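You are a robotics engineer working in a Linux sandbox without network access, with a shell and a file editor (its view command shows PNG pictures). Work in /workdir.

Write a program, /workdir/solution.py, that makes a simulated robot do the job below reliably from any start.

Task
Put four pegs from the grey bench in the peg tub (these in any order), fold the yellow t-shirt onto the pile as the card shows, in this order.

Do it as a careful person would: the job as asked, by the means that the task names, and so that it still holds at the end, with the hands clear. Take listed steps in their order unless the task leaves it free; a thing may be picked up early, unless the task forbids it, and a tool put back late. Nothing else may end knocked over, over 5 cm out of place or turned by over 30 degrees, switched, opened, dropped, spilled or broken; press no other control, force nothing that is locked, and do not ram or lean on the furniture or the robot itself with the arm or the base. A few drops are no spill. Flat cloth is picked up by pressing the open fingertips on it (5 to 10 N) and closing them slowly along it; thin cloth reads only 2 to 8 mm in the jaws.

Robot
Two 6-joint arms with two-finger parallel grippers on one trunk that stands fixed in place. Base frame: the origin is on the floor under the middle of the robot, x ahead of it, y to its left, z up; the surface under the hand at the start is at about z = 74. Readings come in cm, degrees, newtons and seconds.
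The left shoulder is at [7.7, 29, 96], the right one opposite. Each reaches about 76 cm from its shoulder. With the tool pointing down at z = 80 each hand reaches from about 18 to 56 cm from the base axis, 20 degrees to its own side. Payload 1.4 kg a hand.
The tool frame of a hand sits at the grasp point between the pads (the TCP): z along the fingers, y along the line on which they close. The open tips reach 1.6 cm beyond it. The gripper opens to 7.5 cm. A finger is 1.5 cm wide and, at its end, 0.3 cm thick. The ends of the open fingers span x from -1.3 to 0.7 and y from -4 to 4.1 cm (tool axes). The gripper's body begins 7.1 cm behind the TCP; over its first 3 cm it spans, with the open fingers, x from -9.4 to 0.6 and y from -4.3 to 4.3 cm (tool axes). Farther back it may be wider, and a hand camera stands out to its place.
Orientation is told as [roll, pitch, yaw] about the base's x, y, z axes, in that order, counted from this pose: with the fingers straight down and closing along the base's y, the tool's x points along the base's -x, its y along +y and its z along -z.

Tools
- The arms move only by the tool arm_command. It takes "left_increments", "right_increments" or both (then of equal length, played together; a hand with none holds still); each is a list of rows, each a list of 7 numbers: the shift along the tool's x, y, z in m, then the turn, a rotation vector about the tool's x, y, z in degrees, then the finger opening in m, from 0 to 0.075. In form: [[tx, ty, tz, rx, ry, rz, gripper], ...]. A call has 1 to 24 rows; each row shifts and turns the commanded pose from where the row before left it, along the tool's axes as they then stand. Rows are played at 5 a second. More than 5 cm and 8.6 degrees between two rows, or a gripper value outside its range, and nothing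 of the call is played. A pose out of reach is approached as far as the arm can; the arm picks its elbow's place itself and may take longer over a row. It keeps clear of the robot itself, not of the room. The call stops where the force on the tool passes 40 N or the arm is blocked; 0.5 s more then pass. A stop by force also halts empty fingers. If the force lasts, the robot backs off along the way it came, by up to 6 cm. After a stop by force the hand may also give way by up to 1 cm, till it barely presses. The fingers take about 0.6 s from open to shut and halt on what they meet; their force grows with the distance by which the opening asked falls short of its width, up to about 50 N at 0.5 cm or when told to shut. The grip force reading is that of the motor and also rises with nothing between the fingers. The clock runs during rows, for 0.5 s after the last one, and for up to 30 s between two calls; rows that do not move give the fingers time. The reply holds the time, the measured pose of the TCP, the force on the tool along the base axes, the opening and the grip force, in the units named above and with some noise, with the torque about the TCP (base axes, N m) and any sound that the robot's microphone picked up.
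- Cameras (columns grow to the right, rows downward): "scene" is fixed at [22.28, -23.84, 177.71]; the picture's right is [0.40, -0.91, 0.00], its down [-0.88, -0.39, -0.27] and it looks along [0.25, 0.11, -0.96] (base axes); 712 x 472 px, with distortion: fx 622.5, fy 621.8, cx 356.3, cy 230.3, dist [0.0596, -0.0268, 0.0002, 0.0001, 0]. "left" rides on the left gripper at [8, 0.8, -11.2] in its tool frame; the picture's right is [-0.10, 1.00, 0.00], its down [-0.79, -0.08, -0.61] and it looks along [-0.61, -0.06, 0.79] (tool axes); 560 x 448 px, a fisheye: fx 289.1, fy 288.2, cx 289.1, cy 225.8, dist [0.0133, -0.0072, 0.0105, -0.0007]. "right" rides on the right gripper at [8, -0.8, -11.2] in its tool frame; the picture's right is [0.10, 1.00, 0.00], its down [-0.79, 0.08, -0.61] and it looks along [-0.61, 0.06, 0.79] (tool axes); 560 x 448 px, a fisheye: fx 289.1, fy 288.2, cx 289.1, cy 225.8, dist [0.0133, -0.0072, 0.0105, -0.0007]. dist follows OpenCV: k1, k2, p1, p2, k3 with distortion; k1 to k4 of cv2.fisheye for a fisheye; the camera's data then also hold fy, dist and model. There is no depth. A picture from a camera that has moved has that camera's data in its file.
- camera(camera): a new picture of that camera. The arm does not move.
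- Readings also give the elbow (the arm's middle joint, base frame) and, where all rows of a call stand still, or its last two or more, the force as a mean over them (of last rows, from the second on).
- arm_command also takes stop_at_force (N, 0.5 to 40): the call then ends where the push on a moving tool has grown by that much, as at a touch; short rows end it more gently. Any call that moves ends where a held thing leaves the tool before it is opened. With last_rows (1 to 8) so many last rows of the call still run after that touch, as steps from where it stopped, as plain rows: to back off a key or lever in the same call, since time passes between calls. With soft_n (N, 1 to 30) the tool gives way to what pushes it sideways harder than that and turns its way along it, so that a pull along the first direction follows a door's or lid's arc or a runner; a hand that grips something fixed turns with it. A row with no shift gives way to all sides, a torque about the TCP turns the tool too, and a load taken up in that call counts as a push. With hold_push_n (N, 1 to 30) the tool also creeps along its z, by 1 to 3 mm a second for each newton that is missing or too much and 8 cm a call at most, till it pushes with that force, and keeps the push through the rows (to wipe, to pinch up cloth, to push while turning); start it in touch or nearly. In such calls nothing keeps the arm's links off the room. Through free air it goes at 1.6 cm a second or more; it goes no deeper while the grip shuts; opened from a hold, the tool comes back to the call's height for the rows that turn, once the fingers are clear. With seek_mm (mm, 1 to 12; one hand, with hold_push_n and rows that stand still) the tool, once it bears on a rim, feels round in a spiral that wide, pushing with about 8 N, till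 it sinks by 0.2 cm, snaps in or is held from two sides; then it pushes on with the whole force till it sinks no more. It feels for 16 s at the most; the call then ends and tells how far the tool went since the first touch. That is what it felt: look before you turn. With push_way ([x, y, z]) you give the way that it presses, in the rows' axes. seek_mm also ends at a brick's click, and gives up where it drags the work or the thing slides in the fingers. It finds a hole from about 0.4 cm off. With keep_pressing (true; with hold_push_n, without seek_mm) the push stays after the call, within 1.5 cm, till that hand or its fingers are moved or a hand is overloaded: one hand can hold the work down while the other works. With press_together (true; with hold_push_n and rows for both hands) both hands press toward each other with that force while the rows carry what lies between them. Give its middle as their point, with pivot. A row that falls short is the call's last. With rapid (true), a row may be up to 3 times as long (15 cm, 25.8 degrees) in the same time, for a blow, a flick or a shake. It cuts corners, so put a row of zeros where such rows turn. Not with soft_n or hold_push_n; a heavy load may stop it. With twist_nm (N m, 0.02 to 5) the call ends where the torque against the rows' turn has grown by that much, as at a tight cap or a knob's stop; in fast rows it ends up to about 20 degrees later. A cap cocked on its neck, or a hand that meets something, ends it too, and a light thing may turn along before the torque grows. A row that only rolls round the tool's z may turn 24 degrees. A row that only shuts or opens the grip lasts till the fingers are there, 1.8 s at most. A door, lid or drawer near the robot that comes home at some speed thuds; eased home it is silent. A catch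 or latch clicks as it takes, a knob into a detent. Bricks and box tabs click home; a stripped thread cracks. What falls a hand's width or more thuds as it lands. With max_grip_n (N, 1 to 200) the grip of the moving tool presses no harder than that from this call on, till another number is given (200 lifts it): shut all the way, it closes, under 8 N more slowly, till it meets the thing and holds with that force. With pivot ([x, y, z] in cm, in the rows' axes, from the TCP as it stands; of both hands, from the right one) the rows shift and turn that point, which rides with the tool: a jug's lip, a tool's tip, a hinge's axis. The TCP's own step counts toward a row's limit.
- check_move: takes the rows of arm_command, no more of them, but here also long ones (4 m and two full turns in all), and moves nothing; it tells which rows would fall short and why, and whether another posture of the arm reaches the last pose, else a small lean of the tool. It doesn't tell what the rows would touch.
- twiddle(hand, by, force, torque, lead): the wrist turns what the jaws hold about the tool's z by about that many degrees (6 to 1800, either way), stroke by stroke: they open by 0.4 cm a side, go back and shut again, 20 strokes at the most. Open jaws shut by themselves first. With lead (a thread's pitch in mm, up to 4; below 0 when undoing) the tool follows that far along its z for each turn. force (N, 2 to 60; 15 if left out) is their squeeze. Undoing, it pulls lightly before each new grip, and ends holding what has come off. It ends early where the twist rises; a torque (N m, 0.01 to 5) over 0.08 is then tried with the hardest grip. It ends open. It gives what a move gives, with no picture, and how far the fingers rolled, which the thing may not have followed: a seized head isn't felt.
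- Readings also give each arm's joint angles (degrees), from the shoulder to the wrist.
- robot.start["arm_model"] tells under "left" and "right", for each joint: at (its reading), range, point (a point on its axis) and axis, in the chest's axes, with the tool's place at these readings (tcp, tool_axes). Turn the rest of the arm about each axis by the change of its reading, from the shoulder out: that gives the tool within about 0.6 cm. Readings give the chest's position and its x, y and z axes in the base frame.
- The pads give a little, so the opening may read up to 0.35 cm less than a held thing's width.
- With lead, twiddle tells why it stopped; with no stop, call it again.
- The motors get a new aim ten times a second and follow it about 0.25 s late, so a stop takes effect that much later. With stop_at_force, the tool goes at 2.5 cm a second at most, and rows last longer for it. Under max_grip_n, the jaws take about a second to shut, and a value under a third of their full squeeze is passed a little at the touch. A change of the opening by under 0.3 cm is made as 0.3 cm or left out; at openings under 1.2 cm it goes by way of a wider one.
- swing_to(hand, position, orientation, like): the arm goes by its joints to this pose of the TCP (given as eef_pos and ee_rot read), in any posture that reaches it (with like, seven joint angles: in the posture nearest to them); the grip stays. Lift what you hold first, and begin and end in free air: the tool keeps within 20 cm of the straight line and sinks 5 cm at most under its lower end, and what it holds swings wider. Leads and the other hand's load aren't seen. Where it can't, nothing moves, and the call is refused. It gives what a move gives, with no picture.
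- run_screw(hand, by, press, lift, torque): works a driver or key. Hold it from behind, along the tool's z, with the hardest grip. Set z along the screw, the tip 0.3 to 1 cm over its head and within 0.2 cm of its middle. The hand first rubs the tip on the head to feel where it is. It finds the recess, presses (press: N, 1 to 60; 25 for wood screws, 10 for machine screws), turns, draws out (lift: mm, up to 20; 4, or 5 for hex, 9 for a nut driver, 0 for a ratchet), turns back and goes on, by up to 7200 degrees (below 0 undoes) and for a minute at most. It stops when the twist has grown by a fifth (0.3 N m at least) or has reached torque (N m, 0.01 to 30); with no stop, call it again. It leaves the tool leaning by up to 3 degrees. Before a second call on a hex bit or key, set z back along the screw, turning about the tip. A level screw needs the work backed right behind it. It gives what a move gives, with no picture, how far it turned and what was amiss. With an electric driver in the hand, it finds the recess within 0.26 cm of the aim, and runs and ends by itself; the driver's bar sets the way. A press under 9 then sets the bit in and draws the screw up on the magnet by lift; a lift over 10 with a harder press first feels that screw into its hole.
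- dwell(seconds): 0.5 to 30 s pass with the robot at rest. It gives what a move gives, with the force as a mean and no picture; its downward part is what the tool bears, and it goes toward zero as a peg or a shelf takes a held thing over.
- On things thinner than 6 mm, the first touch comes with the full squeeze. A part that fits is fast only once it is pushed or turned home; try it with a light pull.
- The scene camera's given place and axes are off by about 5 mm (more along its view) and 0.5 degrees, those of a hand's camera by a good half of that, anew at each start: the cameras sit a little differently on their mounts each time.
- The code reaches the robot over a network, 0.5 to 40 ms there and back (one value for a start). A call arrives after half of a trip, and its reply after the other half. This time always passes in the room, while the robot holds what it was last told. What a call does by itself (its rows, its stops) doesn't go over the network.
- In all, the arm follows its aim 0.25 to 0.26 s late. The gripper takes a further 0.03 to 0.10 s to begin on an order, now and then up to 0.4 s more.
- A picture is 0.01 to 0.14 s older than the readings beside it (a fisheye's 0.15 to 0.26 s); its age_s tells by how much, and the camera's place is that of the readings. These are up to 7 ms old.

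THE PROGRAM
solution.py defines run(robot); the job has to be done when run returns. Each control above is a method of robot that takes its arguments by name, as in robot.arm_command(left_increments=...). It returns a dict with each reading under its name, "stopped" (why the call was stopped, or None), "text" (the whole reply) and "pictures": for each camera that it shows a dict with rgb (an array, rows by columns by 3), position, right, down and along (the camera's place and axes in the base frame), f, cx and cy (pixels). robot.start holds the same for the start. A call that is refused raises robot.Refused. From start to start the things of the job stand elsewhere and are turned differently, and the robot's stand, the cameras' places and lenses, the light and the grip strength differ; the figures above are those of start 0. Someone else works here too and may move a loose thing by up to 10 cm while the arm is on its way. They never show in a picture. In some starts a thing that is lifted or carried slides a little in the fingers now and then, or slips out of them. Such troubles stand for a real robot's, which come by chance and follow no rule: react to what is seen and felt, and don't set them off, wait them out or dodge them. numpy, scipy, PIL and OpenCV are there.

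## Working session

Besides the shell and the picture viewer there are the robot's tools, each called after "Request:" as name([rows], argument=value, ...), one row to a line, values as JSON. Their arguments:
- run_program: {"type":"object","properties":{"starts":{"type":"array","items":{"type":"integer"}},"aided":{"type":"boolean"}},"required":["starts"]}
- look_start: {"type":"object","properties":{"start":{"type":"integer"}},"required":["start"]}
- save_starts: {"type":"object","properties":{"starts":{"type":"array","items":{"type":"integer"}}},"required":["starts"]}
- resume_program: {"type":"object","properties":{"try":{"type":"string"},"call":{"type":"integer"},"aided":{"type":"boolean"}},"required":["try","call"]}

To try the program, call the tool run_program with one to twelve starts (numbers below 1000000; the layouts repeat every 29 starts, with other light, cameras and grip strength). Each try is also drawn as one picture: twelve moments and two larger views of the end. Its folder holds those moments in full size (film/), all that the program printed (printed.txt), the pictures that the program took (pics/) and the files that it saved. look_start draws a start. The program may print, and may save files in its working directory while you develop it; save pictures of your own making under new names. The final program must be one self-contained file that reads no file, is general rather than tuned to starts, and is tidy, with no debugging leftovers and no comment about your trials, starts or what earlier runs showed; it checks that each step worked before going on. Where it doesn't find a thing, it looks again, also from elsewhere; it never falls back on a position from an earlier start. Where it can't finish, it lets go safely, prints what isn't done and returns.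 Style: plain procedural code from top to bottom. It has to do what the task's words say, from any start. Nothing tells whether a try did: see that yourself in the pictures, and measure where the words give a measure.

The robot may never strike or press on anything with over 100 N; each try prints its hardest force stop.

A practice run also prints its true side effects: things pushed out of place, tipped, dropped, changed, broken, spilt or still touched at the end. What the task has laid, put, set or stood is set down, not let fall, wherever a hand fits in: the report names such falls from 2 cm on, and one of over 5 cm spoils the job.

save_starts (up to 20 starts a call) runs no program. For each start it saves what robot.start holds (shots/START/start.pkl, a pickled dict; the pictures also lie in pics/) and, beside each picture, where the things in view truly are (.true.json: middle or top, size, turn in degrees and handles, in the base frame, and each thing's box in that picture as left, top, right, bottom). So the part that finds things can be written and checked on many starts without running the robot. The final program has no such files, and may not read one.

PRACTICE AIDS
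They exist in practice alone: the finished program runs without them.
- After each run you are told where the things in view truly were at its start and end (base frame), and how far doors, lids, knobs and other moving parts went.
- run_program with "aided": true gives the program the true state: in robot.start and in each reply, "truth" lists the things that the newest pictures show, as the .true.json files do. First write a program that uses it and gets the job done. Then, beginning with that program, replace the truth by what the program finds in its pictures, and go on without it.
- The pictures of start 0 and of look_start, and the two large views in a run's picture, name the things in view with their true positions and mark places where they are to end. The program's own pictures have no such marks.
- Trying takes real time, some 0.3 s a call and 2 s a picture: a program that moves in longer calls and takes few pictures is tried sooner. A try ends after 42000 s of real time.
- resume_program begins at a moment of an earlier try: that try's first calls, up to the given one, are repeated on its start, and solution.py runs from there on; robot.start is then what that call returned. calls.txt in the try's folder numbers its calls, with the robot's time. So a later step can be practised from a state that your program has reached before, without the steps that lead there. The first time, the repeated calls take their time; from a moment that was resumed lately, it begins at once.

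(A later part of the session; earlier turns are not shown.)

```bash
cd /workdir && cat src/a_core.py && cat dev/mk.sh && cat dev/p1.py
```

```text
"""Put four pegs in the tub, then fold the yellow t-shirt onto the pile as the card shows.

Lengths are in cm and angles in degrees, in the base frame. Arm postures are six joint angles.
"""
import itertools
from contextlib import suppress

import cv2
import numpy as np
from scipy import ndimage, optimize
from scipy.spatial.transform import Rotation

HANDS = ("left", "right")
OTHER = {"left": "right", "right": "left"}
BASE = {"left": np.array([6.0, 30.0, 96.0]), "right": np.array([6.0, -30.0, 96.0])}
PLATE = np.array([16.7, 44.0, 86.0])
JOINT_LOW = np.array([-140.0, -80.0, 18.0, -85.0, 8.0, -115.0])
JOINT_HIGH = np.array([140.0, 112.0, 170.0, 84.0, 172.0, 115.0])
TUCKED = np.array([0.0, 92.0, 76.0, 90.0, 0.0])
ALL_ROUND = np.arange(-180, 180, 5.0)
UP = np.array([0.0, 0.0, 1.0])
DOWN = np.diag([-1.0, 1.0, -1.0])
BENCH = 74.0
PEG_SEEN = BENCH + 1.0
TUB_HEIGHT = 4.5
TUB_RADIUS = 5.6
TUB_SEEN = BENCH + 3.6
PILE_SEEN = BENCH + 3.5
CARD_SLOPE = 2.7
PEGS = 4
PEG_OPENING = 3.6
LENGTH, BREADTH = 43.5, 30.6
FOLDED = np.array([22.0, 18.0])
SETTLING = 0.45
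PINCH = 3.5
THICK = 0.45
PRESS = 0.65
HEM_SHIFT = 36.5
AT_HEM, AT_SLEEVE = 7.4, 8.35
DRAG_PRESS = 1.0
DRAG_FORCE = 9.0
WIDE = 7.4
MOST_LAYS = 56
FOLD_TRIES = 4
STACK_TRIES = 3

# What the hand hides in the picture of its own camera.
SHUT_FINGERS = np.array([[284, 184], [306, 184], [372, 285], [384, 322], [425, 332], [425, 448], [150, 448],
                         [150, 332], [200, 322], [214, 285]])
OPEN_FINGERS = np.array([[205, 170], [390, 165], [505, 305], [480, 448], [110, 448], [95, 315]])

# Top views of the bench are images on this grid: rows run toward the robot, columns to its right.
CELL = 0.25
GRID_X, GRID_Y = np.meshgrid(np.arange(100, -25, -CELL), np.arange(75, -100, -CELL), indexing="ij")
GRID = np.stack([GRID_X, GRID_Y], -1)

# Balls that cover the hand (tool frame) and the arm as they are, and as the robot keeps them off its other arm.
HAND_BALLS = np.array([[-1.5, 2.5, -3], [-1.5, -2.5, -3], [-7.5, 2.5, -9], [-7.5, -2.5, -9], [-1.5, 2.5, -9],
                       [-1.5, -2.5, -9], [8.3, 0, -11.6], [3.5, 0, -12], [-4.45, 0, -13]])
BALL_RADII = np.array([2.0] * 8 + [4.5] * 10)
ZONE_BALLS = np.array([[-1, 4.8, -1.2], [-1, -4.8, -1.2], [-9.6, 6.4, -8.9], [-9.6, -6.4, -8.9], [-0.6, 6.7, -10.4],
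                       [-0.6, -6.7, -10.4], [-4.4, 3.6, -17.8], [-4.4, -3.6, -17.8], [8.9, 0, -13], [-8.4, 0, -19.8]])
ZONE_RADII = np.array([1.5, 1.5, 1.6, 1.6, 1.3, 1.3, 3.2, 3.2, 1.9, 4.6, 2.9, 5.7, 4.8, 4.8, 4.8, 9, 6, 5, 5])
ON_ROBOT = 3

# Places and turns of the pile for which its way home is worked out, its rim, and how the hand may lean to push it.
PILE_PLACES = np.moveaxis(np.mgrid[-6:76:2, -88:8:2, -60:61:6], 0, -1).astype(float)
PILE_RIM = np.array(list(itertools.product((-11, 0, 11), (-9, 0, 9))), float)
PUSH_LEANS = np.stack([np.linspace(-22, -43, 8), np.linspace(46, 60, 8)])

state = {}


class Trouble(Exception):
    """A step could not be planned or did not work."""


# ---------------------------------------------------------------- geometry

def vec(*values):
    return np.array(values, float)


def norm(v):
    return np.linalg.norm(v, axis=-1)


def unit(angle):
    return np.stack([np.cos(np.radians(angle)), np.sin(np.radians(angle))], -1)


def heading(v):
    return np.degrees(np.arctan2(v[..., 1], v[..., 0]))


def wrap(angle, period=360):
    return (angle + period / 2) % period - period / 2


def short_of(room, margin):
    return np.clip(margin - room, 0, None)


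def at(xy, z):
    """Points with these ground positions and heights."""
    xy, z = np.broadcast_arrays(np.asarray(xy, float), np.asarray(z, float)[..., None])
    return np.concatenate([xy, z[..., :1]], -1)


def turned(rotvec):
    rotvec = np.asarray(rotvec, float)
    return Rotation.from_rotvec(rotvec.reshape(-1, 3), degrees=True).as_matrix().reshape(rotvec.shape + (3,))


def placed(shape, origin, angle):
    """A flat shape, its first axis turned to this angle and its origin put there; one for each origin."""
    origin, angle = np.asarray(origin)[..., None, :], np.asarray(angle)[..., None]
    return origin + shape[:, :1] * unit(angle) + shape[:, 1:] * unit(angle + 90)


def cell(xy):
    row = np.clip(np.rint((GRID_X[0, 0] - xy[..., 0]) / CELL), 0, GRID_X.shape[0] - 1)
    column = np.clip(np.rint((GRID_Y[0, 0] - xy[..., 1]) / CELL), 0, GRID_X.shape[1] - 1)
    return np.nan_to_num(row).astype(int), np.nan_to_num(column).astype(int)


def depth(mask):
    """For each cell, how far it lies inside the mask; below zero outside of it."""
    inside = cv2.distanceTransform(mask.astype(np.uint8), cv2.DIST_L2, 5)
    outside = cv2.distanceTransform((~mask).astype(np.uint8), cv2.DIST_L2, 5)
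    return np.clip(np.where(mask, inside - 0.5, 0.5 - outside) * CELL, -200, 200)


def opened(mask, radius):
    return depth(depth(mask) > radius) > -radius


def closed(mask, radius):
    return depth(depth(mask) > -radius) > radius


def patches(mask, least):
    """The connected parts of a mask with at least this area, the largest first."""
    count, labels, stats, _ = cv2.connectedComponentsWithStats(mask.astype(np.uint8))
    order = sorted(range(1, count), key=lambda k: -stats[k, 4])
    return [labels == k for k in order if stats[k, 4] * CELL ** 2 >= least]


# ---------------------------------------------------------------- the arms

def tool(yaw, tilt=0.0, toward=None):
    """Tool axes: fingers down, turned by yaw, then tilted so that they point toward that heading."""
    yaw, tilt, toward = np.broadcast_arrays(yaw, tilt, yaw if toward is None else toward)
    return turned(at(unit(toward - 90.0), 0) * tilt[..., None]) @ turned(UP * yaw[..., None]) @ DOWN


def bearing(hand, xy):
    return heading(np.asarray(xy)[..., :2] - BASE[hand][:2])


def chain(hand, joints):
    """TCP, tool axes and the places of shoulder, elbow, wrist and last joint."""
    base, shoulder, elbow, pitch, swing, roll = np.moveaxis(np.radians(joints), -1, 0)[..., None]
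    out = np.concatenate([np.cos(base), np.sin(base), 0 * base], -1)
    side = np.cross(UP, out)
    upper, fore, link = (out * np.sin(t) + UP * np.cos(t)
                         for t in (shoulder, shoulder + elbow - 0.2402, shoulder + elbow + pitch))
    places = [BASE[hand] + 2 * out]
    for length, way in ((26.4, upper), (25.22, fore), (7.41, link)):
        places.append(places[-1] + length * way)
    z = link * np.sin(swing) + side * np.cos(swing)
    x = np.cross(side, link)
    x = x * np.cos(roll) + np.cross(z, x) * np.sin(roll)
    return places[-1] + 16.6 * z + 4.45 * x, np.stack([x, np.cross(z, x), z], -1), places


def pose_of(hand, joints):
    return chain(hand, joints)[:2]


def solve(hand, tcp, axes, limited=True):
    """The joints that give this pose; NaN where there are none."""
    x, z = axes[..., 0], axes[..., 2]
    last = tcp - 16.6 * z - 4.45 * x - BASE[hand]
    base = heading(last)
    out, side = at(unit(base), 0), at(unit(base + 90), 0)
    pitch = np.arctan2((z * out).sum(-1), z[..., 2]) % (2 * np.pi)
    far = (last * out).sum(-1) - 2 - 7.41 * np.sin(pitch)
    high = last[..., 2] - 7.41 * np.cos(pitch)
    bend = np.arccos(np.clip((far ** 2 + high ** 2 - 26.4 ** 2 - 25.22 ** 2) / (2 * 26.4 * 25.22), -1, 1))
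    shoulder = np.arctan2(far, high) - np.arctan2(25.22 * np.sin(bend), 26.4 + 25.22 * np.cos(bend))
    unrolled = np.cross(side, out * np.sin(pitch)[..., None] + UP * np.cos(pitch)[..., None])
    roll = np.arctan2((x * np.cross(z, unrolled)).sum(-1), (x * unrolled).sum(-1))
    swing = np.arccos(np.clip((z * side).sum(-1), -1, 1))
    joints = np.degrees(np.stack([np.radians(base), shoulder, bend + 0.2402, pitch - shoulder - bend - 0.2402,
                                  swing, roll], -1))
    if limited:
        motors = joints - state["offsets"][hand]
        beyond = (np.minimum(motors, joints) < JOINT_LOW) | (np.maximum(motors, joints) > JOINT_HIGH)
        stretched = (bend < 0.2) | (motors[..., 2] < state["straightest"][hand])
        joints[beyond.any(-1) | stretched | (motors[..., 2] - motors[..., 1] > 175)] = np.nan
    return joints


def balls(hand, joints, cover=HAND_BALLS):
    """Middles of the balls that cover a hand and its arm."""
    tcp, axes, (shoulder, elbow, wrist, last) = chain(hand, joints)
    arm = [last, wrist] + [wrist + (elbow - wrist) * k for k in (0.25, 0.5, 0.75, 1)]
    arm += [elbow + (shoulder - elbow) * k for k in (0.33, 0.67, 1)]
    return np.concatenate([tcp[..., None, :] + cover @ np.swapaxes(axes, -1, -2), np.stack(arm, -2)], -2)


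def on_plate(points):
    """Whether these places are over the robot's own top plate."""
    return (points[..., 0] < PLATE[0]) & (abs(points[..., 1]) < PLATE[1])


def set_heights(heights):
    """Keep a map of how high things stand, widened for each size of ball."""
    heights = np.where(on_plate(GRID), np.maximum(heights, PLATE[2] + 1.5), heights)
    state["heights"] = {}
    for radius in set(BALL_RADII):
        disc = cv2.getStructuringElement(cv2.MORPH_ELLIPSE, (2 * int(radius / CELL) + 1,) * 2)
        state["heights"][radius] = cv2.dilate(heights.astype(np.float32), disc)


def headroom(hand, joints):
    """How far the hand and arm, but for the fingertips, stay above everything; below zero if out of reach."""
    middles = balls(hand, joints)
    room = [middles[..., k, 2] - radius - state["heights"][radius][cell(middles[..., k, :])]
            for k, radius in enumerate(BALL_RADII[:-ON_ROBOT])]
    as_read = balls(hand, joints - state["offsets"][hand], ZONE_BALLS)[..., :-ON_ROBOT, :]
    as_read[..., 1] = abs(as_read[..., 1])
    off_plate = (norm(np.maximum(as_read - PLATE, 0)) - ZONE_RADII[:-ON_ROBOT]).min(-1)
    return np.nan_to_num(np.minimum(np.min(room, 0), 4 * (off_plate - 0.7)), nan=-99)


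def leeway(hand, joints, other=None):
    """How far the whole hand and arm stay off everything, the other arm included."""
    other = aim_joints(OTHER[hand]) if other is None else other
    tcp = pose_of(hand, joints)[0]
    tips = tcp[..., 2] - 2.6 - state["heights"][4.5][cell(tcp)]
    apart = gap({hand: joints, OTHER[hand]: other}) - 2.5
    return np.nan_to_num(np.min([headroom(hand, joints), tips, apart], 0), nan=-99)


def gap(joints):
    """How far the two arms stay apart, both truly and by their motors' readings."""
    gaps = []
    for read in (0, 1):
        left, right = (balls(hand, joints[hand] - read * state["offsets"][hand], ZONE_BALLS) for hand in HANDS)
        apart = norm(left[..., :, None, :] - right[..., None, :, :]) - ZONE_RADII - ZONE_RADII[:, None]
        gaps.append(apart.min((-1, -2)) + 2 * (1 - read))
    return np.nan_to_num(np.minimum(*gaps), nan=-99)


def postures(hand, tcp, yaw, margin=0.3):
    """For each point, joints that put the TCP there, as upright and as near to this yaw as they can; else NaN."""
    tilts = np.r_[np.arange(0, 50, 3.0), np.arange(50, 111, 6.0), -8, -16, -24, 10, 20, 30, 40, 50]
    inward = np.arange(len(tilts)) >= len(tilts) - 5
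    facing = bearing(hand, tcp)[..., None]
    roll = np.clip(wrap(np.asarray(yaw)[..., None] - facing), -105, 105)
    joints = solve(hand, tcp[..., None, :], tool(facing + roll, tilts, np.where(inward, 180, facing)))
    cost = np.where(headroom(hand, joints) > margin, abs(tilts) + 2 * short_of(joints[..., 2], 30), np.inf)
    best = np.take_along_axis(joints, cost.argmin(-1)[..., None, None], -2)[..., 0, :]
    return np.where(np.isfinite(cost.min(-1))[..., None], best, np.nan)


def tip_drop(axes, opening):
    """How far the lowest fingertip is under the TCP."""
    x, y, z = np.moveaxis(axes[..., 2, :], -1, 0)
    return np.maximum(0.8 * x, -0.7 * x) + abs(y) * (opening / 2 + 0.2) - 1.6 * z


def choices(*options):
    """Every combination of these options, as one flat array for each."""
    return [grid.ravel().astype(float) for grid in np.meshgrid(*options)]


def read_pose(hand):
    reply = state["reply"]
    axes = Rotation.from_euler("xyz", reply[hand + "_ee_rot"], degrees=True).as_matrix() @ DOWN
    return vec(*reply[hand + "_eef_pos"]), axes


def read_joints(hand):
    """Where the joints truly are."""
    return solve(hand, *read_pose(hand), limited=False) + state["offsets"][hand]


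def aim_joints(hand):
    """Where the joints were last told to be."""
    return solve(hand, *state["aim"][hand], limited=False) + state["offsets"][hand]


def aim_point(hand):
    return pose_of(hand, aim_joints(hand))[0]


def lag(hand):
    """How far the TCP stays off its aim."""
    return pose_of(hand, read_joints(hand))[0] - aim_point(hand)


def width(hand):
    return state["reply"][hand + "_width"]


def bears(hand):
    """The upward force that is read on a hand, the joints' friction included."""
    return state["reply"][hand + "_wrist_force"][2]


def holds(hand):
    return width(hand) > 0.05 and state["opening"][hand] == 0


# ---------------------------------------------------------------- moving

def between(ways, shares):
    """Postures at these places along a list of postures, counted in steps of the list."""
    return np.stack([np.interp(shares, np.arange(len(ways)), joint) for joint in np.transpose(ways)], -1)


def paced(ways, step):
    """Rows of postures for each hand that follow its way at an even speed, the hands in step."""
    count = len(next(iter(ways.values()))) - 1
    shares = np.linspace(0, count, 30 * count + 1)
    effort = np.full(len(shares) - 1, 1e-6)
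    for hand, way in ways.items():
        tcp, axes = pose_of(hand, between(way, shares))
        turn = Rotation.from_matrix(np.swapaxes(axes[:-1], 1, 2) @ axes[1:]).magnitude()
        effort = np.max([effort, norm(np.diff(tcp, axis=0)) / step, np.degrees(turn) / 7.9], 0)
    total = np.concatenate([[0], np.cumsum(effort)])
    shares = np.interp(np.linspace(0, total[-1], int(np.ceil(total[-1])) + 1)[1:], total, shares)
    return {hand: between(way, shares) for hand, way in ways.items()}


def move(*legs, step=4.6, opening=None, rest=0, **options):
    """Play legs of {hand: postures to pass}, with the fingers going to this opening, then rest some rows."""
    ways = {hand: [aim_joints(hand)] for hand in legs[0]}
    for leg in legs:
        for hand, rows in paced({h: [ways[h][-1], *leg[h]] for h in leg}, step).items():
            ways[hand] += list(rows)
    ways = {hand: np.array(way[1:] + way[-1:] * rest) for hand, way in ways.items()}
    if opening is not None:
        state["opening"].update(dict.fromkeys(ways, opening))
    while len(next(iter(ways.values()))):
        rows = {hand + "_increments": rows_through(hand, way[:24]) for hand, way in ways.items()}
        ways = {hand: way[24:] for hand, way in ways.items()}
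        reply = state["reply"] = state["robot"].arm_command(**rows, **options)
        if reply["stopped"] or "out of reach" in reply["text"]:
            log("STOP", reply["stopped"], [l for l in reply["text"].split("\n") if "reach" in l], *map(aim_joints, ways))  #dev
            state["adrift"] |= set(ways)
            if reply["stopped"] or max(norm(lag(hand)) for hand in ways) > 3.5:
                take_stock()
                raise Trouble(reply["stopped"] or "a move fell short")


def take_stock():
    """After a stop, go on from where the hands are. An arm near full stretch reads false forces: keep it more bent."""
    for hand in HANDS:
        state["aim"][hand] = read_pose(hand)
        elbow = solve(hand, *read_pose(hand), limited=False)[2]
        if elbow < 38:
            state["straightest"][hand] = max(state["straightest"][hand], elbow + 3)
    state["adrift"] = set(HANDS)


def rows_through(hand, way):
    """The rows that take a hand from its aim through these postures, the last of which becomes its aim."""
    rows = []
    for goal in zip(*pose_of(hand, way - state["offsets"][hand])):
        (tcp, axes), state["aim"][hand] = state["aim"][hand], goal
        turn = Rotation.from_matrix(axes.T @ goal[1]).as_rotvec(degrees=True)
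        rows.append(np.r_[(goal[0] - tcp) @ axes / 100, turn, state["opening"][hand] / 100].tolist())
    return rows


def anchor(hand):
    """Tell a hand its aim outright, as rows that fall short leave the robot with another aim than the program's."""
    tcp, axes = state["aim"][hand]
    angles = Rotation.from_matrix(axes @ DOWN).as_euler("xyz", degrees=True)
    try:
        state["reply"] = state["robot"].swing_to(hand=hand, position=tcp.tolist(), orientation=angles.tolist(),
                                                 like=list(state["reply"][hand + "_joint angles"]))
        state["adrift"].discard(hand)
    except state["robot"].Refused:
        state["aim"][hand] = read_pose(hand)
    log("anchor", hand, hand in state["adrift"], lag(hand))  #dev


def grip(hands, opening, rest=0, **options):
    move({hand: [aim_joints(hand)] for hand in hands}, opening=opening, rest=rest, **options)


def tilted(hand, tcp, axes):
    """The joints for these poses, with the tool tilted outward as far as it must be; NaN where that does not help."""
    tilts = turned(at(unit(bearing(hand, tcp) - 90), 0)[..., None, :] * np.arange(0, 60, 2.0)[:, None])
    options = solve(hand, tcp[..., None, :], tilts @ axes[..., None, :, :])
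    first = np.isnan(options[..., 0]).argmin(-1)
    return np.take_along_axis(options, first[..., None, None], -2)[..., 0, :]


def raised(hand, joints, rise):
    """The posture that much straight above this one; None if there is none."""
    tcp, axes = pose_of(hand, joints)
    joints = tilted(hand, tcp + UP * rise, axes)
    return None if np.isnan(joints[0]) else joints


def route(hand, start, goal, other):
    """Legs of a way between two postures that is clear of the room and of the other arm; None if there is none."""
    ends = [pose_of(hand, joints)[0] for joints in (start, goal)]
    tucked = [np.r_[joints[0], TUCKED] for joints in (start, goal)]
    best = -np.inf, None
    for height, detour in itertools.product((0, 83, 88, 95), ([], tucked, tucked[:1], tucked[1:])):
        lifts = [raised(hand, joints, max(0, height - tcp[2])) for joints, tcp in zip((start, goal), ends)]
        if any(lift is None for lift in lifts):
            continue
        rooms = leeway(hand, between([lifts[0], *detour, lifts[1]], np.linspace(0, len(detour) + 1, 60)), other)
        room = (rooms + short_of(rooms[0], 0).clip(0, 6) * np.interp(np.arange(60), (8, 24), (1, 0))).min()
        if room > best[0] + 0.3:
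            best = room, [lifts[0]], detour + [lifts[1]], [goal]
        if best[0] > 1.5:
            break
    if best[0] < min(0, gap({hand: start, OTHER[hand]: other}) - 2.5) - 0.5:
        return None
    legs = []
    for leg in best[1:]:
        if abs(leg[-1] - start).max() > 0.01 or len(leg) > 1:
            legs.append({hand: leg})
        start = leg[-1]
    return legs or [{hand: [goal]}]


def parked(hand):
    return np.r_[60 if hand == "left" else -75, TUCKED]


def travel(goals, opening=None, rest=0):
    """Take the hands to these postures one after the other, by way of their parking places if need be."""
    free = sorted((hand for hand in HANDS if not holds(hand)), key=lambda hand: hand in goals)
    aside = [[(hand, parked(hand)) for hand in hands] for count in range(3)
             for hands in itertools.permutations(free, count)]
    stops = 0
    for first, then in itertools.product(aside, itertools.permutations(goals.items())):
        for hand in sorted(state["adrift"]):
            anchor(hand)
        places, trips = {hand: aim_joints(hand) for hand in HANDS}, []
        for hand, goal in first + list(then):
            trips.append(route(hand, places[hand], goal, places[OTHER[hand]]))
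            places[hand] = goal
            if trips[-1] is None:
                break
        else:
            with suppress(Trouble):
                for legs in trips:
                    move(*legs, opening=opening if list(legs[0])[0] in goals else None, rest=rest)
                return
            stops += 1
            if stops == 3:
                break
    raise Trouble("there is no clear way for the hands")


def rise(hands, height):
    """Lift these hands straight up, as far as they can go."""
    goals = {}
    for hand in hands:
        lifts = (raised(hand, aim_joints(hand), height * share) for share in (1, 0.6, 0.3))
        goals[hand] = [next((lift for lift in lifts if lift is not None), aim_joints(hand))]
    with suppress(Trouble):
        move(goals)


def park(hand):
    """Take a hand out of the way, to its own side."""
    if abs(parked(hand) - aim_joints(hand)).max() > 8:
        travel({hand: parked(hand)})


def wake(robot):
    state.clear()
    state.update(robot=robot, reply=robot.start, offsets={}, skew={}, tint={}, mount={}, adrift=set(), lays=0)
    state.update(misses=dict.fromkeys(HANDS, 0), straightest=dict.fromkeys(HANDS, 25.0))
    for hand in HANDS:
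        state["offsets"][hand], state["skew"][hand], state["tint"][hand] = np.zeros(6), np.zeros(3), np.zeros(3)
        tcp, axes = read_pose(hand)
        picture = robot.start["pictures"][hand]
        state["mount"][hand] = (picture["position"] - tcp) @ axes, axes.T @ frame_of(picture)
    state["aim"] = {hand: read_pose(hand) for hand in HANDS}
    state["opening"] = {hand: min(width(hand), 7.5) for hand in HANDS}
    far = np.min([norm(GRID - BASE[hand][:2]) for hand in HANDS], 0)
    set_heights(np.clip(BENCH + CARD_SLOPE * np.maximum(far - 54, GRID_X - 58), BENCH + 7, BENCH + 27))


#!/bin/bash
# mk.sh [extra dev files...] : src/*.py + hooks + extras -> solution.py
cd /workdir; cat src/*.py dev/hooks.py $(for e in "$@"; do echo dev/$e.py; done) > solution.py; python3 -c "import ast;ast.parse(open('solution.py').read())"; date


def follow_pile(shape):
    map_things()
    state["pile"] = seek(nearest_hand(state["pile"][:2]), find_pile, state["pile"][:2], "the pile")
    tell("slid")
    log("pile now", state["pile"])


def run(robot):
    global LIMIT
    LIMIT = 1000
    robot = Counted(robot)
    wake(robot)
    try:
        views = get_to_know()
        stow_pegs(views)
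        state["spread"] = hem, collar = plan_spread()
        clear_tub_from(work_area(hem, collar))
        state["heap"] = 0
        map_things()
        see_shirt()
        places, inward, angles = corners_of(state["shirt"])
        order = np.argsort(norm(places))
        global plan_strip
        real = plan_strip
        state["pile_home"], home = np.r_[46, -31, 10, state["pile"][3:]], state["pile_home"]
        map_things()
        lay_by_one(places[order] + 2.3 * unit(inward[order]), inward[order], itertools.repeat(90))
        state["pile_home"] = home
        see_shirt()
        map_pushes()
        for goal in (vec(47, -33, 20), vec(44, -28, -5), vec(47, -33, 20), vec(44, -28, -5)):
            state["heap"] = 0
            map_things()
            for _ in range(4):
                if norm((goal - state["pile"][:3]) * (1, 1, 0.3)) > 4:
                    drag_pile(goal, 1.8)
            if goal[2] < 0 and "back" not in state:
                state["back"] = 1
                for _ in range(5):
                    if unrest(state["pile"][:3]) > 4:
                        drag_pile(state["pile_home"][:3], 0)
                log("dragged home", state["pile"], state["pile_home"])
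            else:
                push_pile_home()
                log("at home", state["pile"], state["pile_home"])
    except Exception:
        log(traceback.format_exc())
```

```bash
cd /workdir && cat dev/p2.py; python3 dev/p2.py 054 273 262 267 2>&1 | cut -c1-220 | head -150
```

```text
from off import *
for st in sys.argv[2:]:
    print('==',st); out=''
    for l in open(f'runs/{sys.argv[1]}_start{st}/log.txt').read().split('\n'):
        l=re.sub(r'(\.\d)\d+',r'\1',l); w=l.split(' ')
        if len(w)<2: continue
        if w[1]=='dragged' and w[2]!='home': out+=f'\n {w[0].split("/")[1]} D{w[4]}'
        elif w[1]=='found': out+=f'\n {w[0].split("/")[1]} P found {w[2]} b{w[3]} z'
        elif w[1]=='stage': out+=f' {eval(w[2])[2]}/{float(w[3]):.0f}'
        elif w[1]=='pushed': out+=f' sw{eval(w[3])[4]:.0f} r{eval(w[3])[5]:.0f}'
        elif w[1]=='STOP': out+=' STOP '+l[l.index('STOP')+20:][:75]
        elif w[1]=='slid' and "'gree'" in l and "'blue'" in l:
            T=eval('['+l.split('slid ',1)[1].replace(') (','),(')+']'); g,b=T[:2]; out+=f' g{g[1][:2]} {g[2]+90:.0f} b-g{(np.array(b[1])-g[1])[:2].round(1).tolist()} {b[2]-g[2]:.0f}'
        elif w[1] in('at','dragged') or 'Error' in l or 'Trouble' in l: out+='\n  '+l[-100:]
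    print(out)
== 273

 792 D[-6.6,14.6] g[52.6, -45.0] 13 b-g[3.6, -7.9] -11
 807 D[-7.0,12.4] g[45.7, -33.3] 14 b-g[7.4, -10.7] -5
 823 P found -0.6 b0 z -0.0/-3 -0.1/1 -0.2/0 -0.0/-2 -0.1/-3 -0.0/2 sw134 r110 g[51.8, -45.4] 33 b-g[2.0, 0.3] -23
 843 P found -1.0 b0 z -0.0/1 STOP 3 (right hand): the force on the tool passed its limit at 40 N (the reading sw130 r53 g[51.8, -45.4] 33 b-g[2.0, 0.3] -23
 858 P found -1.0 b0 z 0.0/0 STOP 3 (right hand): the force on the tool passed its limit at 40 N (the reading sw130 r53 g[51.8, -45.4] 33 b-g[2.0, 0.3] -23
 872 P found -1.0 b0 z -0.0/-1 -0.0/2 -0.0/3 -0.0/3 -0.0/3 -0.0/2 sw130 r53 g[56.0, -58.5] 7 b-g[1.4, 0.6] -7
  324:441/887 at home [56.5,-57.1,10.3,20.9,17.3] [57.7,-56.5,-2.7,20.5,17.2]
 898 D[-6.3,14.7] g[50.3, -45.8] -10 b-g[1.3, -0.1] -7
 913 D[-5.9,14.9] g[46.2, -32.4] -6 b-g[1.4, -0.3] -7
 928 D[6.6,-14.6] g[51.4, -46.1] -4 b-g[1.4, -0.4] -7
 944 D[6.1,-11.7] g[56.8, -57.0] -4 b-g[1.4, -0.4] -6
  364:494/948 dragged home [57.3,-55.5,0.0,20.8,17.2] [57.7,-56.5,-2.7,20.5,17.2]
 957 D[-6.7,14.5] g[52.4, -43.2] 16 b-g[3.1, -2.3] -11
 970 D[-6.9,10.6] g[47.7, -33.9] 20 b-g[3.3, -2.0] -12
 982 P found -0.7 b0 z 0.0/-3 -0.0/2 -0.1/2 -0.1/-2 -0.1/2 -0.1/2 sw112 r-81 g[52.4, -45.3] 26 b-g[2.2, 0.0] -2
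      if time.time() - T0 > LIMIT: raise TimeoutError
== 262

 857 D[-0.8,16.0] g[50.7, -58.6] -3 b-g[-0.2, -1.2] -3
 874 D[-1.9,15.9] g[49.9, -43.9] 17 b-g[0.5, -1.3] -4
 893 D[-2.7,12.0] g[48.1, -33.7] 18 b-g[0.5, -1.4] -4
 905 P found -0.8 b0 z 0.1/-4 0.1/-2 0.2/-1 0.1/2 0.2/2 0.2/2 sw112 r-80 g[50.5, -47.6] -4 b-g[-0.1, -1.0] 0
 928 P found -0.9 b0 z 0.2/-3 0.2/-2 0.1/-2 0.1/-2 0.3/2 0.3/3 sw112 r-81 g[50.4, -60.7] -4 b-g[-0.1, -1.1] 0
 950 P found -1.0 b0 z 0.2/-2 0.4/2 0.4/3 0.3/2 0.4/1 0.4/4 sw112 r-99 g[49.1, -72.9] -16 b-g[-0.2, -1.0] 0
  396:542/964 at home [48.5,-71.9,-13.2,20.4,17.2] [48.9,-72.0,-21.2,20.4,17.1]
 974 D[-1.6,15.9] g[49.2, -58.5] -3 b-g[0.0, -0.8] 0
 988 D[-2.5,15.8] g[47.3, -44.5] -8 b-g[0.0, -4.5] 1
      if time.time() - T0 > LIMIT: raise TimeoutError
== 267

 852 D[-7.6,12.2] g[50.8, -31.9] 1 b-g[0.0, -0.9] -2
 865 D[-3.3,-1.1] g[49.6, -32.2] 11 b-g[0.3, -0.3] -3
 921 P found -0.9 b0 z 0.0/-1 -0.0/3 -0.1/0 -0.1/0 -0.0/2 -0.1/-1 sw111 r-71 g[51.3, -43.0] 5 b-g[0.2, -0.4] -2 STOP 2 (right hand): the force on the tool passed its limit at 50 N (the reading sw60 r-33 g[51.3, -43.0] 5 
      if time.time() - T0 > LIMIT: raise TimeoutError
```

```bash
cd /workdir && cat dev/hooks.py; cat src/c_bench.py | head -150
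```

```text
import time, pickle, zlib, traceback
T0 = time.time()
CALLS = [0]
LIMIT = 8400
FORCE = 4300


def log(*a):
    with open('log.txt', 'a') as f:
        print(f"{CALLS[0]}:{state['reply'].get('time', 0):.0f}/{time.time()-T0:.0f}", *[str(np.round(x, 1).tolist()).replace(', ', ',') if isinstance(x, (np.ndarray, np.floating, float)) else x for x in a], file=f)


def true(name):
    return [t for t in state.get('truth') or state['reply'].get('truth') or [] if t['name'] == name]


def keep(colours):
    state['kept'] = n = state.get('kept', 0) + 1
    t = (true('yellow t-shirt') or [{}])[0]
    log('seen', n, 'area', int(state['shirt'].sum() * CELL ** 2), t.get('lies_open'), t.get('top_z'))
    with open(f'top{n:02d}.pkl', 'wb') as f:
        f.write(zlib.compress(pickle.dumps((np.clip(np.exp(colours) * 130, 0, 255).astype(np.uint8), state['shirt'], t, CALLS[0]))))


def checkpoint(name):
    log('checkpoint', name)
    with open(f'ck_{name}.pkl', 'wb') as f:
        f.write(zlib.compress(pickle.dumps({k: (v.astype(np.float16) if k == 'card' else v) for k, v in state.items() if k not in ('robot', 'reply', 'views', 'heights', 'free', 'free_of_tub', 'obstacles')})))


class Counted:
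    def __init__(s, robot): s.r = robot; s.start = robot.start; s.Refused = robot.Refused
    def __getattr__(s, name):
        def call(**k):
            CALLS[0] += 1
            if time.time() - T0 > LIMIT: raise TimeoutError
            return getattr(s.r, name)(**k)
        return call


def tell(tag):
    log(tag, *[(n[7:11], np.round(t['centre'], 1).tolist(), t.get('yaw'), t.get('top_z'), t.get('corners')) for n in ('folded green t-shirt', 'folded blue t-shirt', 'yellow t-shirt') for t in true(n)])
def learn_bench(views):
    """Map where the bench is, and how high the card stands on it."""
    colours, quality = mosaic(views, BENCH)
    bare = (coloured(colours, "bench") | coloured(colours, "yellow")) & (quality > 0.02)
    bare = patches(closed(opened(closed(bare, 0.3), 1.5), 3), 1000)
    if not bare:
        raise Trouble("the bench was not made out")
    state["card"] = np.zeros(GRID_X.shape)
    printed = is_grey(colours) & (abs(colours[..., 1]) > 0.3) & (quality > 0.02) & (norm(GRID) > 45)
    shirts = closed(opened(coloured(colours, "yellow") | coloured(colours, "green"), 2.5), 3)
    for card in patches(closed(opened(closed(printed & (depth(shirts) < -1.5), 2.5), 3), 8), 300)[:1]:
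        inward = heading(GRID[card].mean(0)) + np.arange(-25, 46)
        front = np.percentile(GRID[card][::5] @ unit(inward).T, 0.5, axis=0) + np.arange(-1, 8, CELL)[:, None]
        feet = placed(np.stack(choices(0, np.arange(-90, 90)), 1), front[..., None] * unit(inward), inward)
        behind, before = (card[cell(feet + side * unit(inward)[:, None])].sum(-1) for side in (0.6, -0.6))
        row, column = np.unravel_index((behind - before).argmax(), front.shape)
        behind = GRID @ unit(inward[column]) - front[row, column]
        state["card"] = np.clip(CARD_SLOPE * behind, 0, 28) * (depth(card) > -2)
    state["bench"] = ndimage.binary_fill_holes(bare[0]) & (state["card"] == 0)


def find_pile(view):
    """Middle and collar's heading, length and breadth of the pile's top shirt, if this picture shows its full size.

    The points of its collar stand out beyond the outline that is found.
    """
    found = find_sail(view, state["pile_top"])
    if found:
        middle, angle, length, breadth = box_of(found[0])
        log("pile", middle, angle, length, breadth)  #dev
        if 20 < length < 23.5 and 16.6 < breadth < 19.5:
            angle = wrap(angle + 180 * ((found[1] - middle) @ unit(angle) > 0))
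            return np.r_[middle + 0.3 * unit(angle), angle, length, breadth]


def map_things(clothes=1):
    """Bring the maps of heights, with or without the clothes, and of the bench's free places up to date.

    The way between the pile and its home is kept free of the shirt.
    """
    middle, (angle, length, breadth) = state["pile"][:2], state["pile"][2:]
    along, across = (abs((GRID - middle) @ unit(angle + turn)) for turn in (0, 90))
    pile = (along < length / 2 + 1) & (across < breadth / 2 + 1)
    tub = norm(GRID - state["tub"]) < TUB_RADIUS + 0.5
    set_heights(BENCH + np.max([state["card"], tub * TUB_HEIGHT, clothes * pile * (state["pile_top"] - BENCH),
                                clothes * state["shirt"] * state["heap"]], 0))
    state["free_of_tub"] = depth(state["bench"] & ~pile)
    way = covered(np.vstack([placed(PILE_RIM, place[:2], place[2]) for place in (state["pile"], state["pile_home"])]))
    state["free"] = depth(state["bench"] & ~pile & ~way & ~tub)
    state["obstacles"] = -depth(pile | (state["card"] > 0))


def sweep(hand, facings):
    """Pictures of the bench from a near and a far place in each of these directions."""
    park(OTHER[hand])
    stands = [tilted(hand, at(BASE[hand][:2] + far * unit(facing), z), tool(facing, tilt))
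              for facing in facings for far, z, tilt in ((25, 103, 6), (46, 101, 20))]
    return [look_from(hand, joints) for joints in stands if leeway(hand, joints) > 0]


def views_of(hand, target, stands):
    """Pictures of a place, taken one at a time from each (height, roll, tilt) that the hand can take."""
    park(OTHER[hand])
    for stand in stands:
        joints = viewpoint(hand, target, *stand)
        if joints is not None:
            yield look_from(hand, joints)


def nearest_hand(xy):
    return min(HANDS, key=lambda hand: norm(xy - BASE[hand][:2]))


def seek(hand, find, place, what):
    """Look at a place, from elsewhere if need be, till this finder sees its thing."""
    for view in views_of(hand, place, ((96, 0, 0), (104, 0, 0), (98, 50, 0), (98, -50, 0), (112, 0, 20))):
        found = find(view)
        if found is not None:
            return found
    raise Trouble(f"{what} was not found")


def sails_in(views):
    return [found[1] for found in map(find_sail, views) if found]


def get_to_know():
    """Survey the bench, calibrate the arms, find the tub, the pile and the shirt; give the pictures taken."""
    views = []
    for hand, facings, more in (("right", (-50, -5, 40), (70,)), ("left", (5, -40), (45, -70))):
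        seen = sweep(hand, facings)
        if not learn_tint(seen):
            seen += sweep(hand, more)
            if not learn_tint(seen):
                raise Trouble("the bench was not found")
        views += seen
    sails = sails_in(views)
    if not sails or min(sail[0] for sail in sails) < 25:
        views += sweep("right", (-90,))
        sails = sails_in(views)
    pegs = [middle for view in views for middle, _ in find_pegs(view)]
    if not sails or not pegs:
        raise Trouble("the pile and the pegs were not both found")

    stands = ((100, 0, 0), (90, 70, 0), (100, 50, 15), (108, 0, 30), (100, -50, 15), (90, -70, 0), (88, 0, 20))
    close = []
    for hand in HANDS:
        close += views_of(hand, np.median(pegs, 0), stands)
        learn_tint([view for view in views + close if view["hand"] == hand])
    over_pile = list(views_of(nearest_hand(sails[0]), np.median(sails, 0), stands))
    sail = calibrate(views + close + over_pile)
    learn_bench(views)

    colours, quality = mosaic(views, BENCH + 2)
    near_bench = (depth(closed(state["bench"], 12)) > 0) & (state["card"] == 0) & (quality > 0.05)
    tub, shirt = (patches(coloured(colours, name) & near_bench, 50) for name in ("red", "yellow"))
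    if not tub or not shirt:
        raise Trouble("the tub and the shirt were not both found")
    place = GRID[tub[0]].mean(0)
    state["bench"] |= (depth(tub[0]) > -4) & (state["card"] == 0)
    state.update(shirt=shirt[0], heap=6, pile_top=sail[2])
    piles = [pile for pile in map(find_pile, over_pile) if pile is not None]
    state["pile"] = np.median(piles, 0) if piles else seek(nearest_hand(sail[:2]), find_pile, sail[:2], "the pile")
    state["tub"] = seek(nearest_hand(place), find_tub, place, "the tub")
    state.update(home=state["tub"], pile_home=state["pile"].copy())
    map_things()
    return views + close
```

```bash
cd /workdir && for s in 273 262; do echo == $s; grep -E "free|press|deeper|dragged|slid" runs/054_start$s/log.txt | sed -E 's/\(.yell.*//; s/, None\)/)/g' | cut -c1-170; done; echo == 267; sed -n '/dragged right/,$p' runs/054_start267/log.txt | cut -c1-330 | tail -60
```

```text
== 273
224:316/415 press [0.0,-0.1,0.5,0.5,6.1]
237:345/784 free [-0.1,-0.2,0.3] 2.2
238:346/786 press [0.1,-0.3,0.8,1.6,6.6]
239:347/787 press [0.1,-0.3,1.3,1.6,14.2]
240:349/792 dragged right [57.7,-56.5] [-6.6,14.6] 20.0 [2.1,-2.4,1.0] 12.4
244:353/797 slid ('gree', [52.6, -45.0, 77.1], -77.0, None) ('blue', [56.2, -52.9, 75.0], -88.0, None) ('t-sh', [57.7, -5.9, 75.7], None, 78.9, [[68.5, -17.1, 77.1], [57.
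246:356/799 free [-0.1,-0.3,0.2] 1.7
247:357/800 press [-0.0,-0.3,0.5,1.1,6.8]
248:358/802 press [-0.1,-0.2,0.9,1.1,10.7]
249:359/803 deeper [-0.1,-0.2,1.1] 11.6
250:362/807 dragged right [53.1,-43.8] [-7.0,12.4] 4.9 [2.1,-3.3,0.9] 16.7
257:368/816 slid ('gree', [45.7, -33.3, 76.5], -76.0, None) ('blue', [53.1, -44.0, 75.0], -81.0, None) ('t-sh', [57.7, -5.9, 75.7], None, 78.9, [[68.5, -17.1, 77.1], [57.
274:387/836 slid ('gree', [51.8, -45.4, 77.1], -57.0, None) ('blue', [53.8, -45.1, 75.0], -80.0, None) ('t-sh', [57.7, -5.9, 75.7], None, 78.9, [[68.5, -17.1, 77.1], [57.
290:404/851 slid ('gree', [51.8, -45.4, 77.1], -57.0, None) ('blue', [53.8, -45.1, 75.0], -80.0, None) ('t-sh', [57.7, -5.9, 75.7], None, 78.9, [[68.5, -17.1, 77.1], [57.
306:421/865 slid ('gree', [51.8, -45.4, 77.1], -57.0, None) ('blue', [53.8, -45.1, 75.0], -80.0, None) ('t-sh', [57.7, -5.9, 75.7], None, 78.9, [[68.5, -17.1, 77.1], [57.
324:441/887 slid ('gree', [56.0, -58.5, 77.1], -83.0, None) ('blue', [57.4, -57.9, 75.0], -90.0, None) ('t-sh', [57.7, -5.9, 75.7], None, 78.9, [[68.5, -17.1, 77.1], [57.
326:446/891 free [-0.1,0.0,0.1] 3.1
327:448/892 press [-0.0,-0.1,0.8,1.5,7.9]
328:449/894 press [-0.0,-0.1,1.2,1.5,12.2]
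329:451/898 dragged right [56.5,-57.1] [-6.3,14.7] -18.4 [0.9,-2.1,1.3] 10.8
333:456/903 slid ('gree', [50.3, -45.8, 77.1], -100.0, None) ('blue', [51.6, -45.9, 75.0], -107.0, None) ('t-sh', [57.7, -5.9, 75.7], None, 78.9, [[68.5, -17.1, 77.1], [5
335:459/906 free [0.1,0.0,0.2] 2.3
336:461/907 press [0.1,0.1,0.5,1.0,6.5]
337:462/909 press [0.1,0.1,0.8,1.0,11.4]
338:464/913 dragged right [50.6,-44.6] [-5.9,14.9] 3.5 [2.0,-1.7,0.9] 19.3
342:468/918 slid ('gree', [46.2, -32.4, 77.1], -96.0, None) ('blue', [47.6, -32.7, 75.0], -103.0, None) ('t-sh', [57.7, -5.9, 75.7], None, 78.9, [[68.5, -17.1, 77.1], [57
344:470/920 free [-0.0,0.0,0.1] 1.1
345:472/921 press [0.1,0.2,0.4,0.8,7.3]
346:473/923 deeper [0.1,0.2,0.5] 11.2
347:475/928 dragged right [46.3,-31.2] [6.6,-14.6] 0.5 [-1.1,1.0,0.6] 5.6
354:481/934 slid ('gree', [51.4, -46.1, 77.1], -94.0, None) ('blue', [52.8, -46.5, 75.0], -101.0, None) ('t-sh', [57.7, -5.9, 75.7], None, 78.9, [[68.5, -17.1, 77.1], [57
356:485/936 free [-0.1,-0.0,0.3] 0.4
357:486/937 press [0.1,0.0,0.6,1.0,4.8]
358:487/939 press [0.0,0.1,0.8,1.0,9.7]
359:488/941 deeper [0.0,0.1,1.0] 11.5
360:490/944 dragged right [51.6,-44.8] [6.1,-11.7] -0.0 [-1.1,1.4,1.2] 20.2
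364:494/948 slid ('gree', [56.8, -57.0, 77.1], -94.0, None) ('blue', [58.2, -57.4, 75.0], -100.0, None) ('t-sh', [57.7, -5.9, 75.7], None, 78.9, [[68.5, -17.1, 77.1], [57
364:494/948 dragged home [57.3,-55.5,0.0,20.8,17.2] [57.7,-56.5,-2.7,20.5,17.2]
366:497/950 free [-0.1,0.1,0.1] 0.2
367:498/952 press [0.2,-0.1,0.7,1.5,10.4]
368:499/953 press [0.2,-0.2,1.2,1.5,15.4]
369:502/957 dragged right [57.3,-55.5] [-6.7,14.5] 20.0 [3.0,-1.6,1.1] 14.6
373:505/961 slid ('gree', [52.4, -43.2, 77.1], -74.0, None) ('blue', [55.5, -45.5, 75.0], -85.0, None) ('t-sh', [57.7, -5.9, 75.7], None, 78.9, [[68.5, -17.1, 77.1], [57.
375:508/963 free [0.1,0.0,0.2] 2.6
376:510/964 press [0.1,0.0,0.6,1.0,6.2]
377:510/966 press [0.1,0.1,0.8,1.0,11.5]
378:512/967 deeper [0.1,0.1,1.0] 14.6
379:514/970 dragged right [52.9,-42.1] [-6.9,10.6] 1.9 [3.1,-1.7,1.0] 20.5
383:517/974 slid ('gree', [47.7, -33.9, 77.1], -70.0, None) ('blue', [51.0, -35.9, 75.0], -82.0, None) ('t-sh', [57.7, -5.9, 75.7], None, 78.9, [[68.5, -17.1, 77.1], [57.
401:540/995 slid ('gree', [52.4, -45.3, 77.1], -64.0, None) ('blue', [54.6, -45.3, 75.0], -66.0, None) ('t-sh', [57.7, -5.9, 75.7], None, 78.9, [[68.5, -17.1, 77.1], [57.
== 262
123:174/246 press [0.0,-0.1,0.2,0.9,2.4]
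124:175/247 press [0.0,-0.2,0.7,0.9,9.7]
154:210/285 press [-0.1,-0.0,0.1,0.9,3.3]
155:211/286 press [0.0,-0.1,0.4,0.9,4.1]
156:212/286 press [0.1,-0.0,0.8,0.9,8.7]
292:395/518 press [0.0,-0.1,0.4,0.6,3.4]
310:437/847 free [0.0,-0.1,0.2] 1.1
311:438/849 press [0.1,-0.3,0.8,1.7,6.9]
312:439/851 press [0.0,-0.3,1.3,1.7,10.5]
313:440/852 press [0.1,-0.3,1.5,1.7,14.7]
314:442/857 dragged right [48.9,-72.0] [-0.8,16.0] 20.0 [1.8,-2.0,1.1] 10.7
318:446/863 slid ('gree', [50.7, -58.6, 77.1], -93.0, None) ('blue', [50.5, -59.8, 75.0], -96.0, None) ('t-sh', [56.5, -1.7, 75.8], None, 79.6, [[65.6, -4.7, 74.6], [54.0
320:449/865 free [0.0,-0.1,0.4] 0.0
321:450/866 press [-0.0,-0.2,0.5,1.2,3.5]
322:451/868 press [0.0,-0.2,0.9,1.2,8.2]
323:452/870 deeper [0.0,-0.2,1.0] 11.6
324:454/874 dragged right [49.9,-57.6] [-1.9,15.9] 20.0 [1.1,-1.5,1.0] 13.7
328:458/879 slid ('gree', [49.9, -43.9, 77.1], -73.0, None) ('blue', [50.4, -45.2, 75.0], -77.0, None) ('t-sh', [56.5, -1.7, 75.8], None, 79.6, [[65.6, -4.7, 74.6], [54.0
330:461/881 free [-0.0,-0.1,0.4] 1.5
331:462/882 press [-0.0,-0.1,0.5,1.0,4.0]
332:463/884 press [0.0,-0.0,0.7,1.0,6.6]
333:464/886 deeper [0.0,0.0,0.8] 8.4
334:465/888 deeper [-0.0,-0.0,1.0] 9.6
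335:466/890 deeper [-0.0,-0.0,1.1] 12.9
336:468/893 dragged right [49.3,-43.2] [-2.7,12.0] 0.4 [1.0,-2.1,1.2] 21.1
340:472/898 slid ('gree', [48.1, -33.7, 77.1], -72.0, None) ('blue', [48.6, -35.1, 75.0], -76.0, None) ('t-sh', [56.5, -1.7, 75.8], None, 79.6, [[65.6, -4.7, 74.6], [54.0
358:494/919 slid ('gree', [50.5, -47.6, 77.1], -94.0, None) ('blue', [50.4, -48.6, 75.0], -94.0, None) ('t-sh', [56.5, -1.7, 75.8], None, 79.6, [[65.6, -4.7, 74.6], [54.0
377:518/942 slid ('gree', [50.4, -60.7, 77.1], -94.0, None) ('blue', [50.3, -61.8, 75.0], -94.0, None) ('t-sh', [56.5, -1.7, 75.8], None, 79.6, [[65.6, -4.7, 74.6], [54.0
396:542/964 slid ('gree', [49.1, -72.9, 77.1], -106.0, None) ('blue', [48.9, -73.9, 75.0], -106.0, None) ('t-sh', [56.5, -1.7, 75.8], None, 79.6, [[65.6, -4.7, 74.6], [54
398:545/966 free [-0.1,0.1,0.0] -0.8
399:546/968 press [0.2,-0.2,0.8,1.6,7.2]
400:547/969 press [0.2,-0.2,1.3,1.6,11.5]
401:548/971 press [0.2,-0.3,1.5,1.6,13.7]
402:550/974 dragged right [48.5,-71.9] [-1.6,15.9] 9.9 [1.6,-1.6,1.1] 10.7
406:554/978 slid ('gree', [49.2, -58.5, 77.1], -93.0, None) ('blue', [49.2, -59.3, 75.0], -93.0, None) ('t-sh', [56.5, -1.7, 75.8], None, 79.6, [[65.6, -4.7, 74.6], [54.0
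408:557/981 free [0.1,-0.1,0.4] -0.2
409:558/982 press [0.0,0.1,0.5,1.1,2.8]
410:559/983 press [0.0,0.1,0.9,1.1,6.3]
411:560/985 deeper [0.0,0.1,1.1] 11.9
412:563/988 dragged right [48.7,-57.6] [-2.5,15.8] -6.0 [0.5,-1.8,1.2] 14.8
416:566/992 slid ('gree', [47.3, -44.5, 77.1], -98.0, None) ('blue', [47.3, -49.0, 75.0], -97.0, None) ('t-sh', [56.5, -1.7, 75.8], None, 79.6, [[65.6, -4.7, 74.6], [54.0
418:569/994 free [0.0,0.1,0.4] 2.5
419:570/995 press [0.1,0.1,0.5,0.9,2.7]
420:571/996 press [0.1,0.1,0.6,0.9,5.8]
421:572/998 deeper [0.1,0.1,0.7] 6.3
422:574/1000 deeper [0.1,0.1,0.8] 10.0
== 267
307:434/968 slid ('gree', [51.3, -43.0, 77.1], -85.0, None, None) ('blue', [51.5, -43.4, 75.0], -87.0, None, None) ('t-sh', [47.1, -1.5, 75.7], None, 78.8, [[53.9, -17.4, 76.0], [48.8, 15.9, 75.6], [34.1, 2.2, 74.4], [47.1, -16.7, 75.6]])
307:434/968 pile now [49.0,-43.8,4.8,21.3,17.8]
310:438/971 feel 0.5 [-0.1,0.0,-0.1] 3.2
311:439/972 feel 0.0 [-0.1,0.0,-0.1] 3.4
312:440/973 feel -0.5 [-0.1,0.0,0.1] 27.6
313:441/973 STOP stopped in row 2 (right hand): the force on the tool passed its limit at 78 N (the readings are from after the stop); the commanded pose is now the measured one [] [-38.9,25.5,155.0,-37.4,60.2,-33.5]
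313:441/973 pushed right [-38.9,22.2,155.0,-34.0,60.2,-33.5] -0.2 [54.0,-43.6,-0.2] [0.0,0.0,0.0]
316:444/975 anchor left False [-0.0,-0.0,-0.0]
317:444/976 anchor right False [0.0,0.0,-0.1]
323:451/981 pile [48.8,-43.8] 4.8 21.2 17.8
323:451/981 slid ('gree', [51.3, -43.0, 77.1], -85.0, None, None) ('blue', [51.5, -43.4, 75.0], -87.0, None, None) ('t-sh', [47.1, -1.5, 75.7], None, 78.8, [[53.9, -17.4, 76.0], [48.8, 15.9, 75.6], [34.1, 2.2, 74.4], [47.1, -16.7, 75.6]])
323:451/981 pile now [49.1,-43.8,4.8,21.2,17.8]
326:455/985 feel 0.5 [-0.1,-0.0,-0.1] 2.7
327:456/985 feel 0.0 [-0.1,-0.0,-0.1] 3.6
328:457/986 feel -0.5 [-0.1,-0.0,0.2] 23.4
329:458/987 STOP stopped in row 2 (right hand): the force on the tool passed its limit at 52 N (the readings are from after the stop); the commanded pose is now the measured one [] [-38.8,25.6,154.9,-37.4,60.3,-33.4]
329:458/987 pushed right [-38.8,22.2,154.9,-34.0,60.3,-33.4] -0.2 [54.0,-43.6,-0.2] [0.0,0.0,0.0]
332:461/989 anchor left False [-0.0,-0.0,0.0]
333:462/990 anchor right False [0.1,-0.1,0.0]
336:465/993 pile [48.6,-44.0] 5.7 21.1 17.7
336:465/993 slid ('gree', [51.3, -43.0, 77.1], -85.0, None, None) ('blue', [51.5, -43.4, 75.0], -87.0, None, None) ('t-sh', [47.1, -1.5, 75.7], None, 78.8, [[53.9, -17.4, 76.0], [48.8, 15.9, 75.6], [34.1, 2.2, 74.4], [47.1, -16.7, 75.6]])
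336:465/993 pile now [48.9,-44.0,5.7,21.1,17.7]
339:470/997 feel 0.5 [-0.1,0.0,0.0] 3.3
340:471/997 feel 0.0 [-0.1,0.1,-0.0] 3.1
341:472/998 feel -0.5 [-0.1,0.1,0.1] 20.0
342:473/999 STOP stopped in row 2 (right hand): the force on the tool passed its limit at 71 N (the readings are from after the stop); the commanded pose is now the measured one [] [-39.1,25.5,154.7,-36.5,59.5,-34.6]
342:473/999 pushed right [-39.1,22.1,154.7,-33.2,59.5,-34.6] -1.8 [53.9,-43.8,-1.8] [0.0,0.0,0.0]
345:476/1001 anchor left False [0.0,0.0,0.0]
346:476/1001 Traceback (most recent call last):
  File "solution.py", line 2418, in run
    push_pile_home()
    ~~~~~~~~~~~~~~^^
  File "solution.py", line 2263, in push_pile_home
    follow_pile(shape)
    ~~~~~~~~~~~^^^^^^^
  File "solution.py", line 2377, in follow_pile
    state["pile"] = seek(nearest_hand(state["pile"][:2]), find_pile, state["pile"][:2], "the pile")
                    ~~~~^^^^^^^^^^^^^^^^^^^^^^^^^^^^^^^^^^^^^^^^^^^^^^^^^^^^^^^^^^^^^^^^^^^^^^^^^^^
  File "solution.py", line 836, in seek
    for view in views_of(hand, place, ((96, 0, 0), (104, 0, 0), (98, 50, 0), (98, -50, 0), (112, 0, 20))):
                ~~~~~~~~^^^^^^^^^^^^^^^^^^^^^^^^^^^^^^^^^^^^^^^^^^^^^^^^^^^^^^^^^^^^^^^^^^^^^^^^^^^^^^^^^
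  File "solution.py", line 827, in views_of
    yield look_from(hand, joints)
          ~~~~~~~~~^^^^^^^^^^^^^^
  File "solution.py", line 686, in look_from
    travel({hand: joints}, opening=0, rest=2)
    ~~~~~~^^^^^^^^^^^^^^^^^^^^^^^^^^^^^^^^^^^
  File "solution.py", line 449, in travel
    anchor(hand)
    ~~~~~~^^^^^^
  File "solution.py", line 385, in anchor
    state["reply"] = state["robot"].swing_to(hand=hand, position=tcp.tolist(), orientation=angles.tolist(),
                     ~~~~~~~~~~~~~~~~~~~~~~~^^^^^^^^^^^^^^^^^^^^^^^^^^^^^^^^^^^^^^^^^^^^^^^^^^^^^^^^^^^^^^^
                                             like=list(state["reply"][hand + "_joint angles"]))
                                             ^^^^^^^^^^^^^^^^^^^^^^^^^^^^^^^^^^^^^^^^^^^^^^^^^^
  File "solution.py", line 2366, in call
    if time.time() - T0 > LIMIT: raise TimeoutError
                                 ^^^^^^^^^^^^^^^^^^
TimeoutError
```

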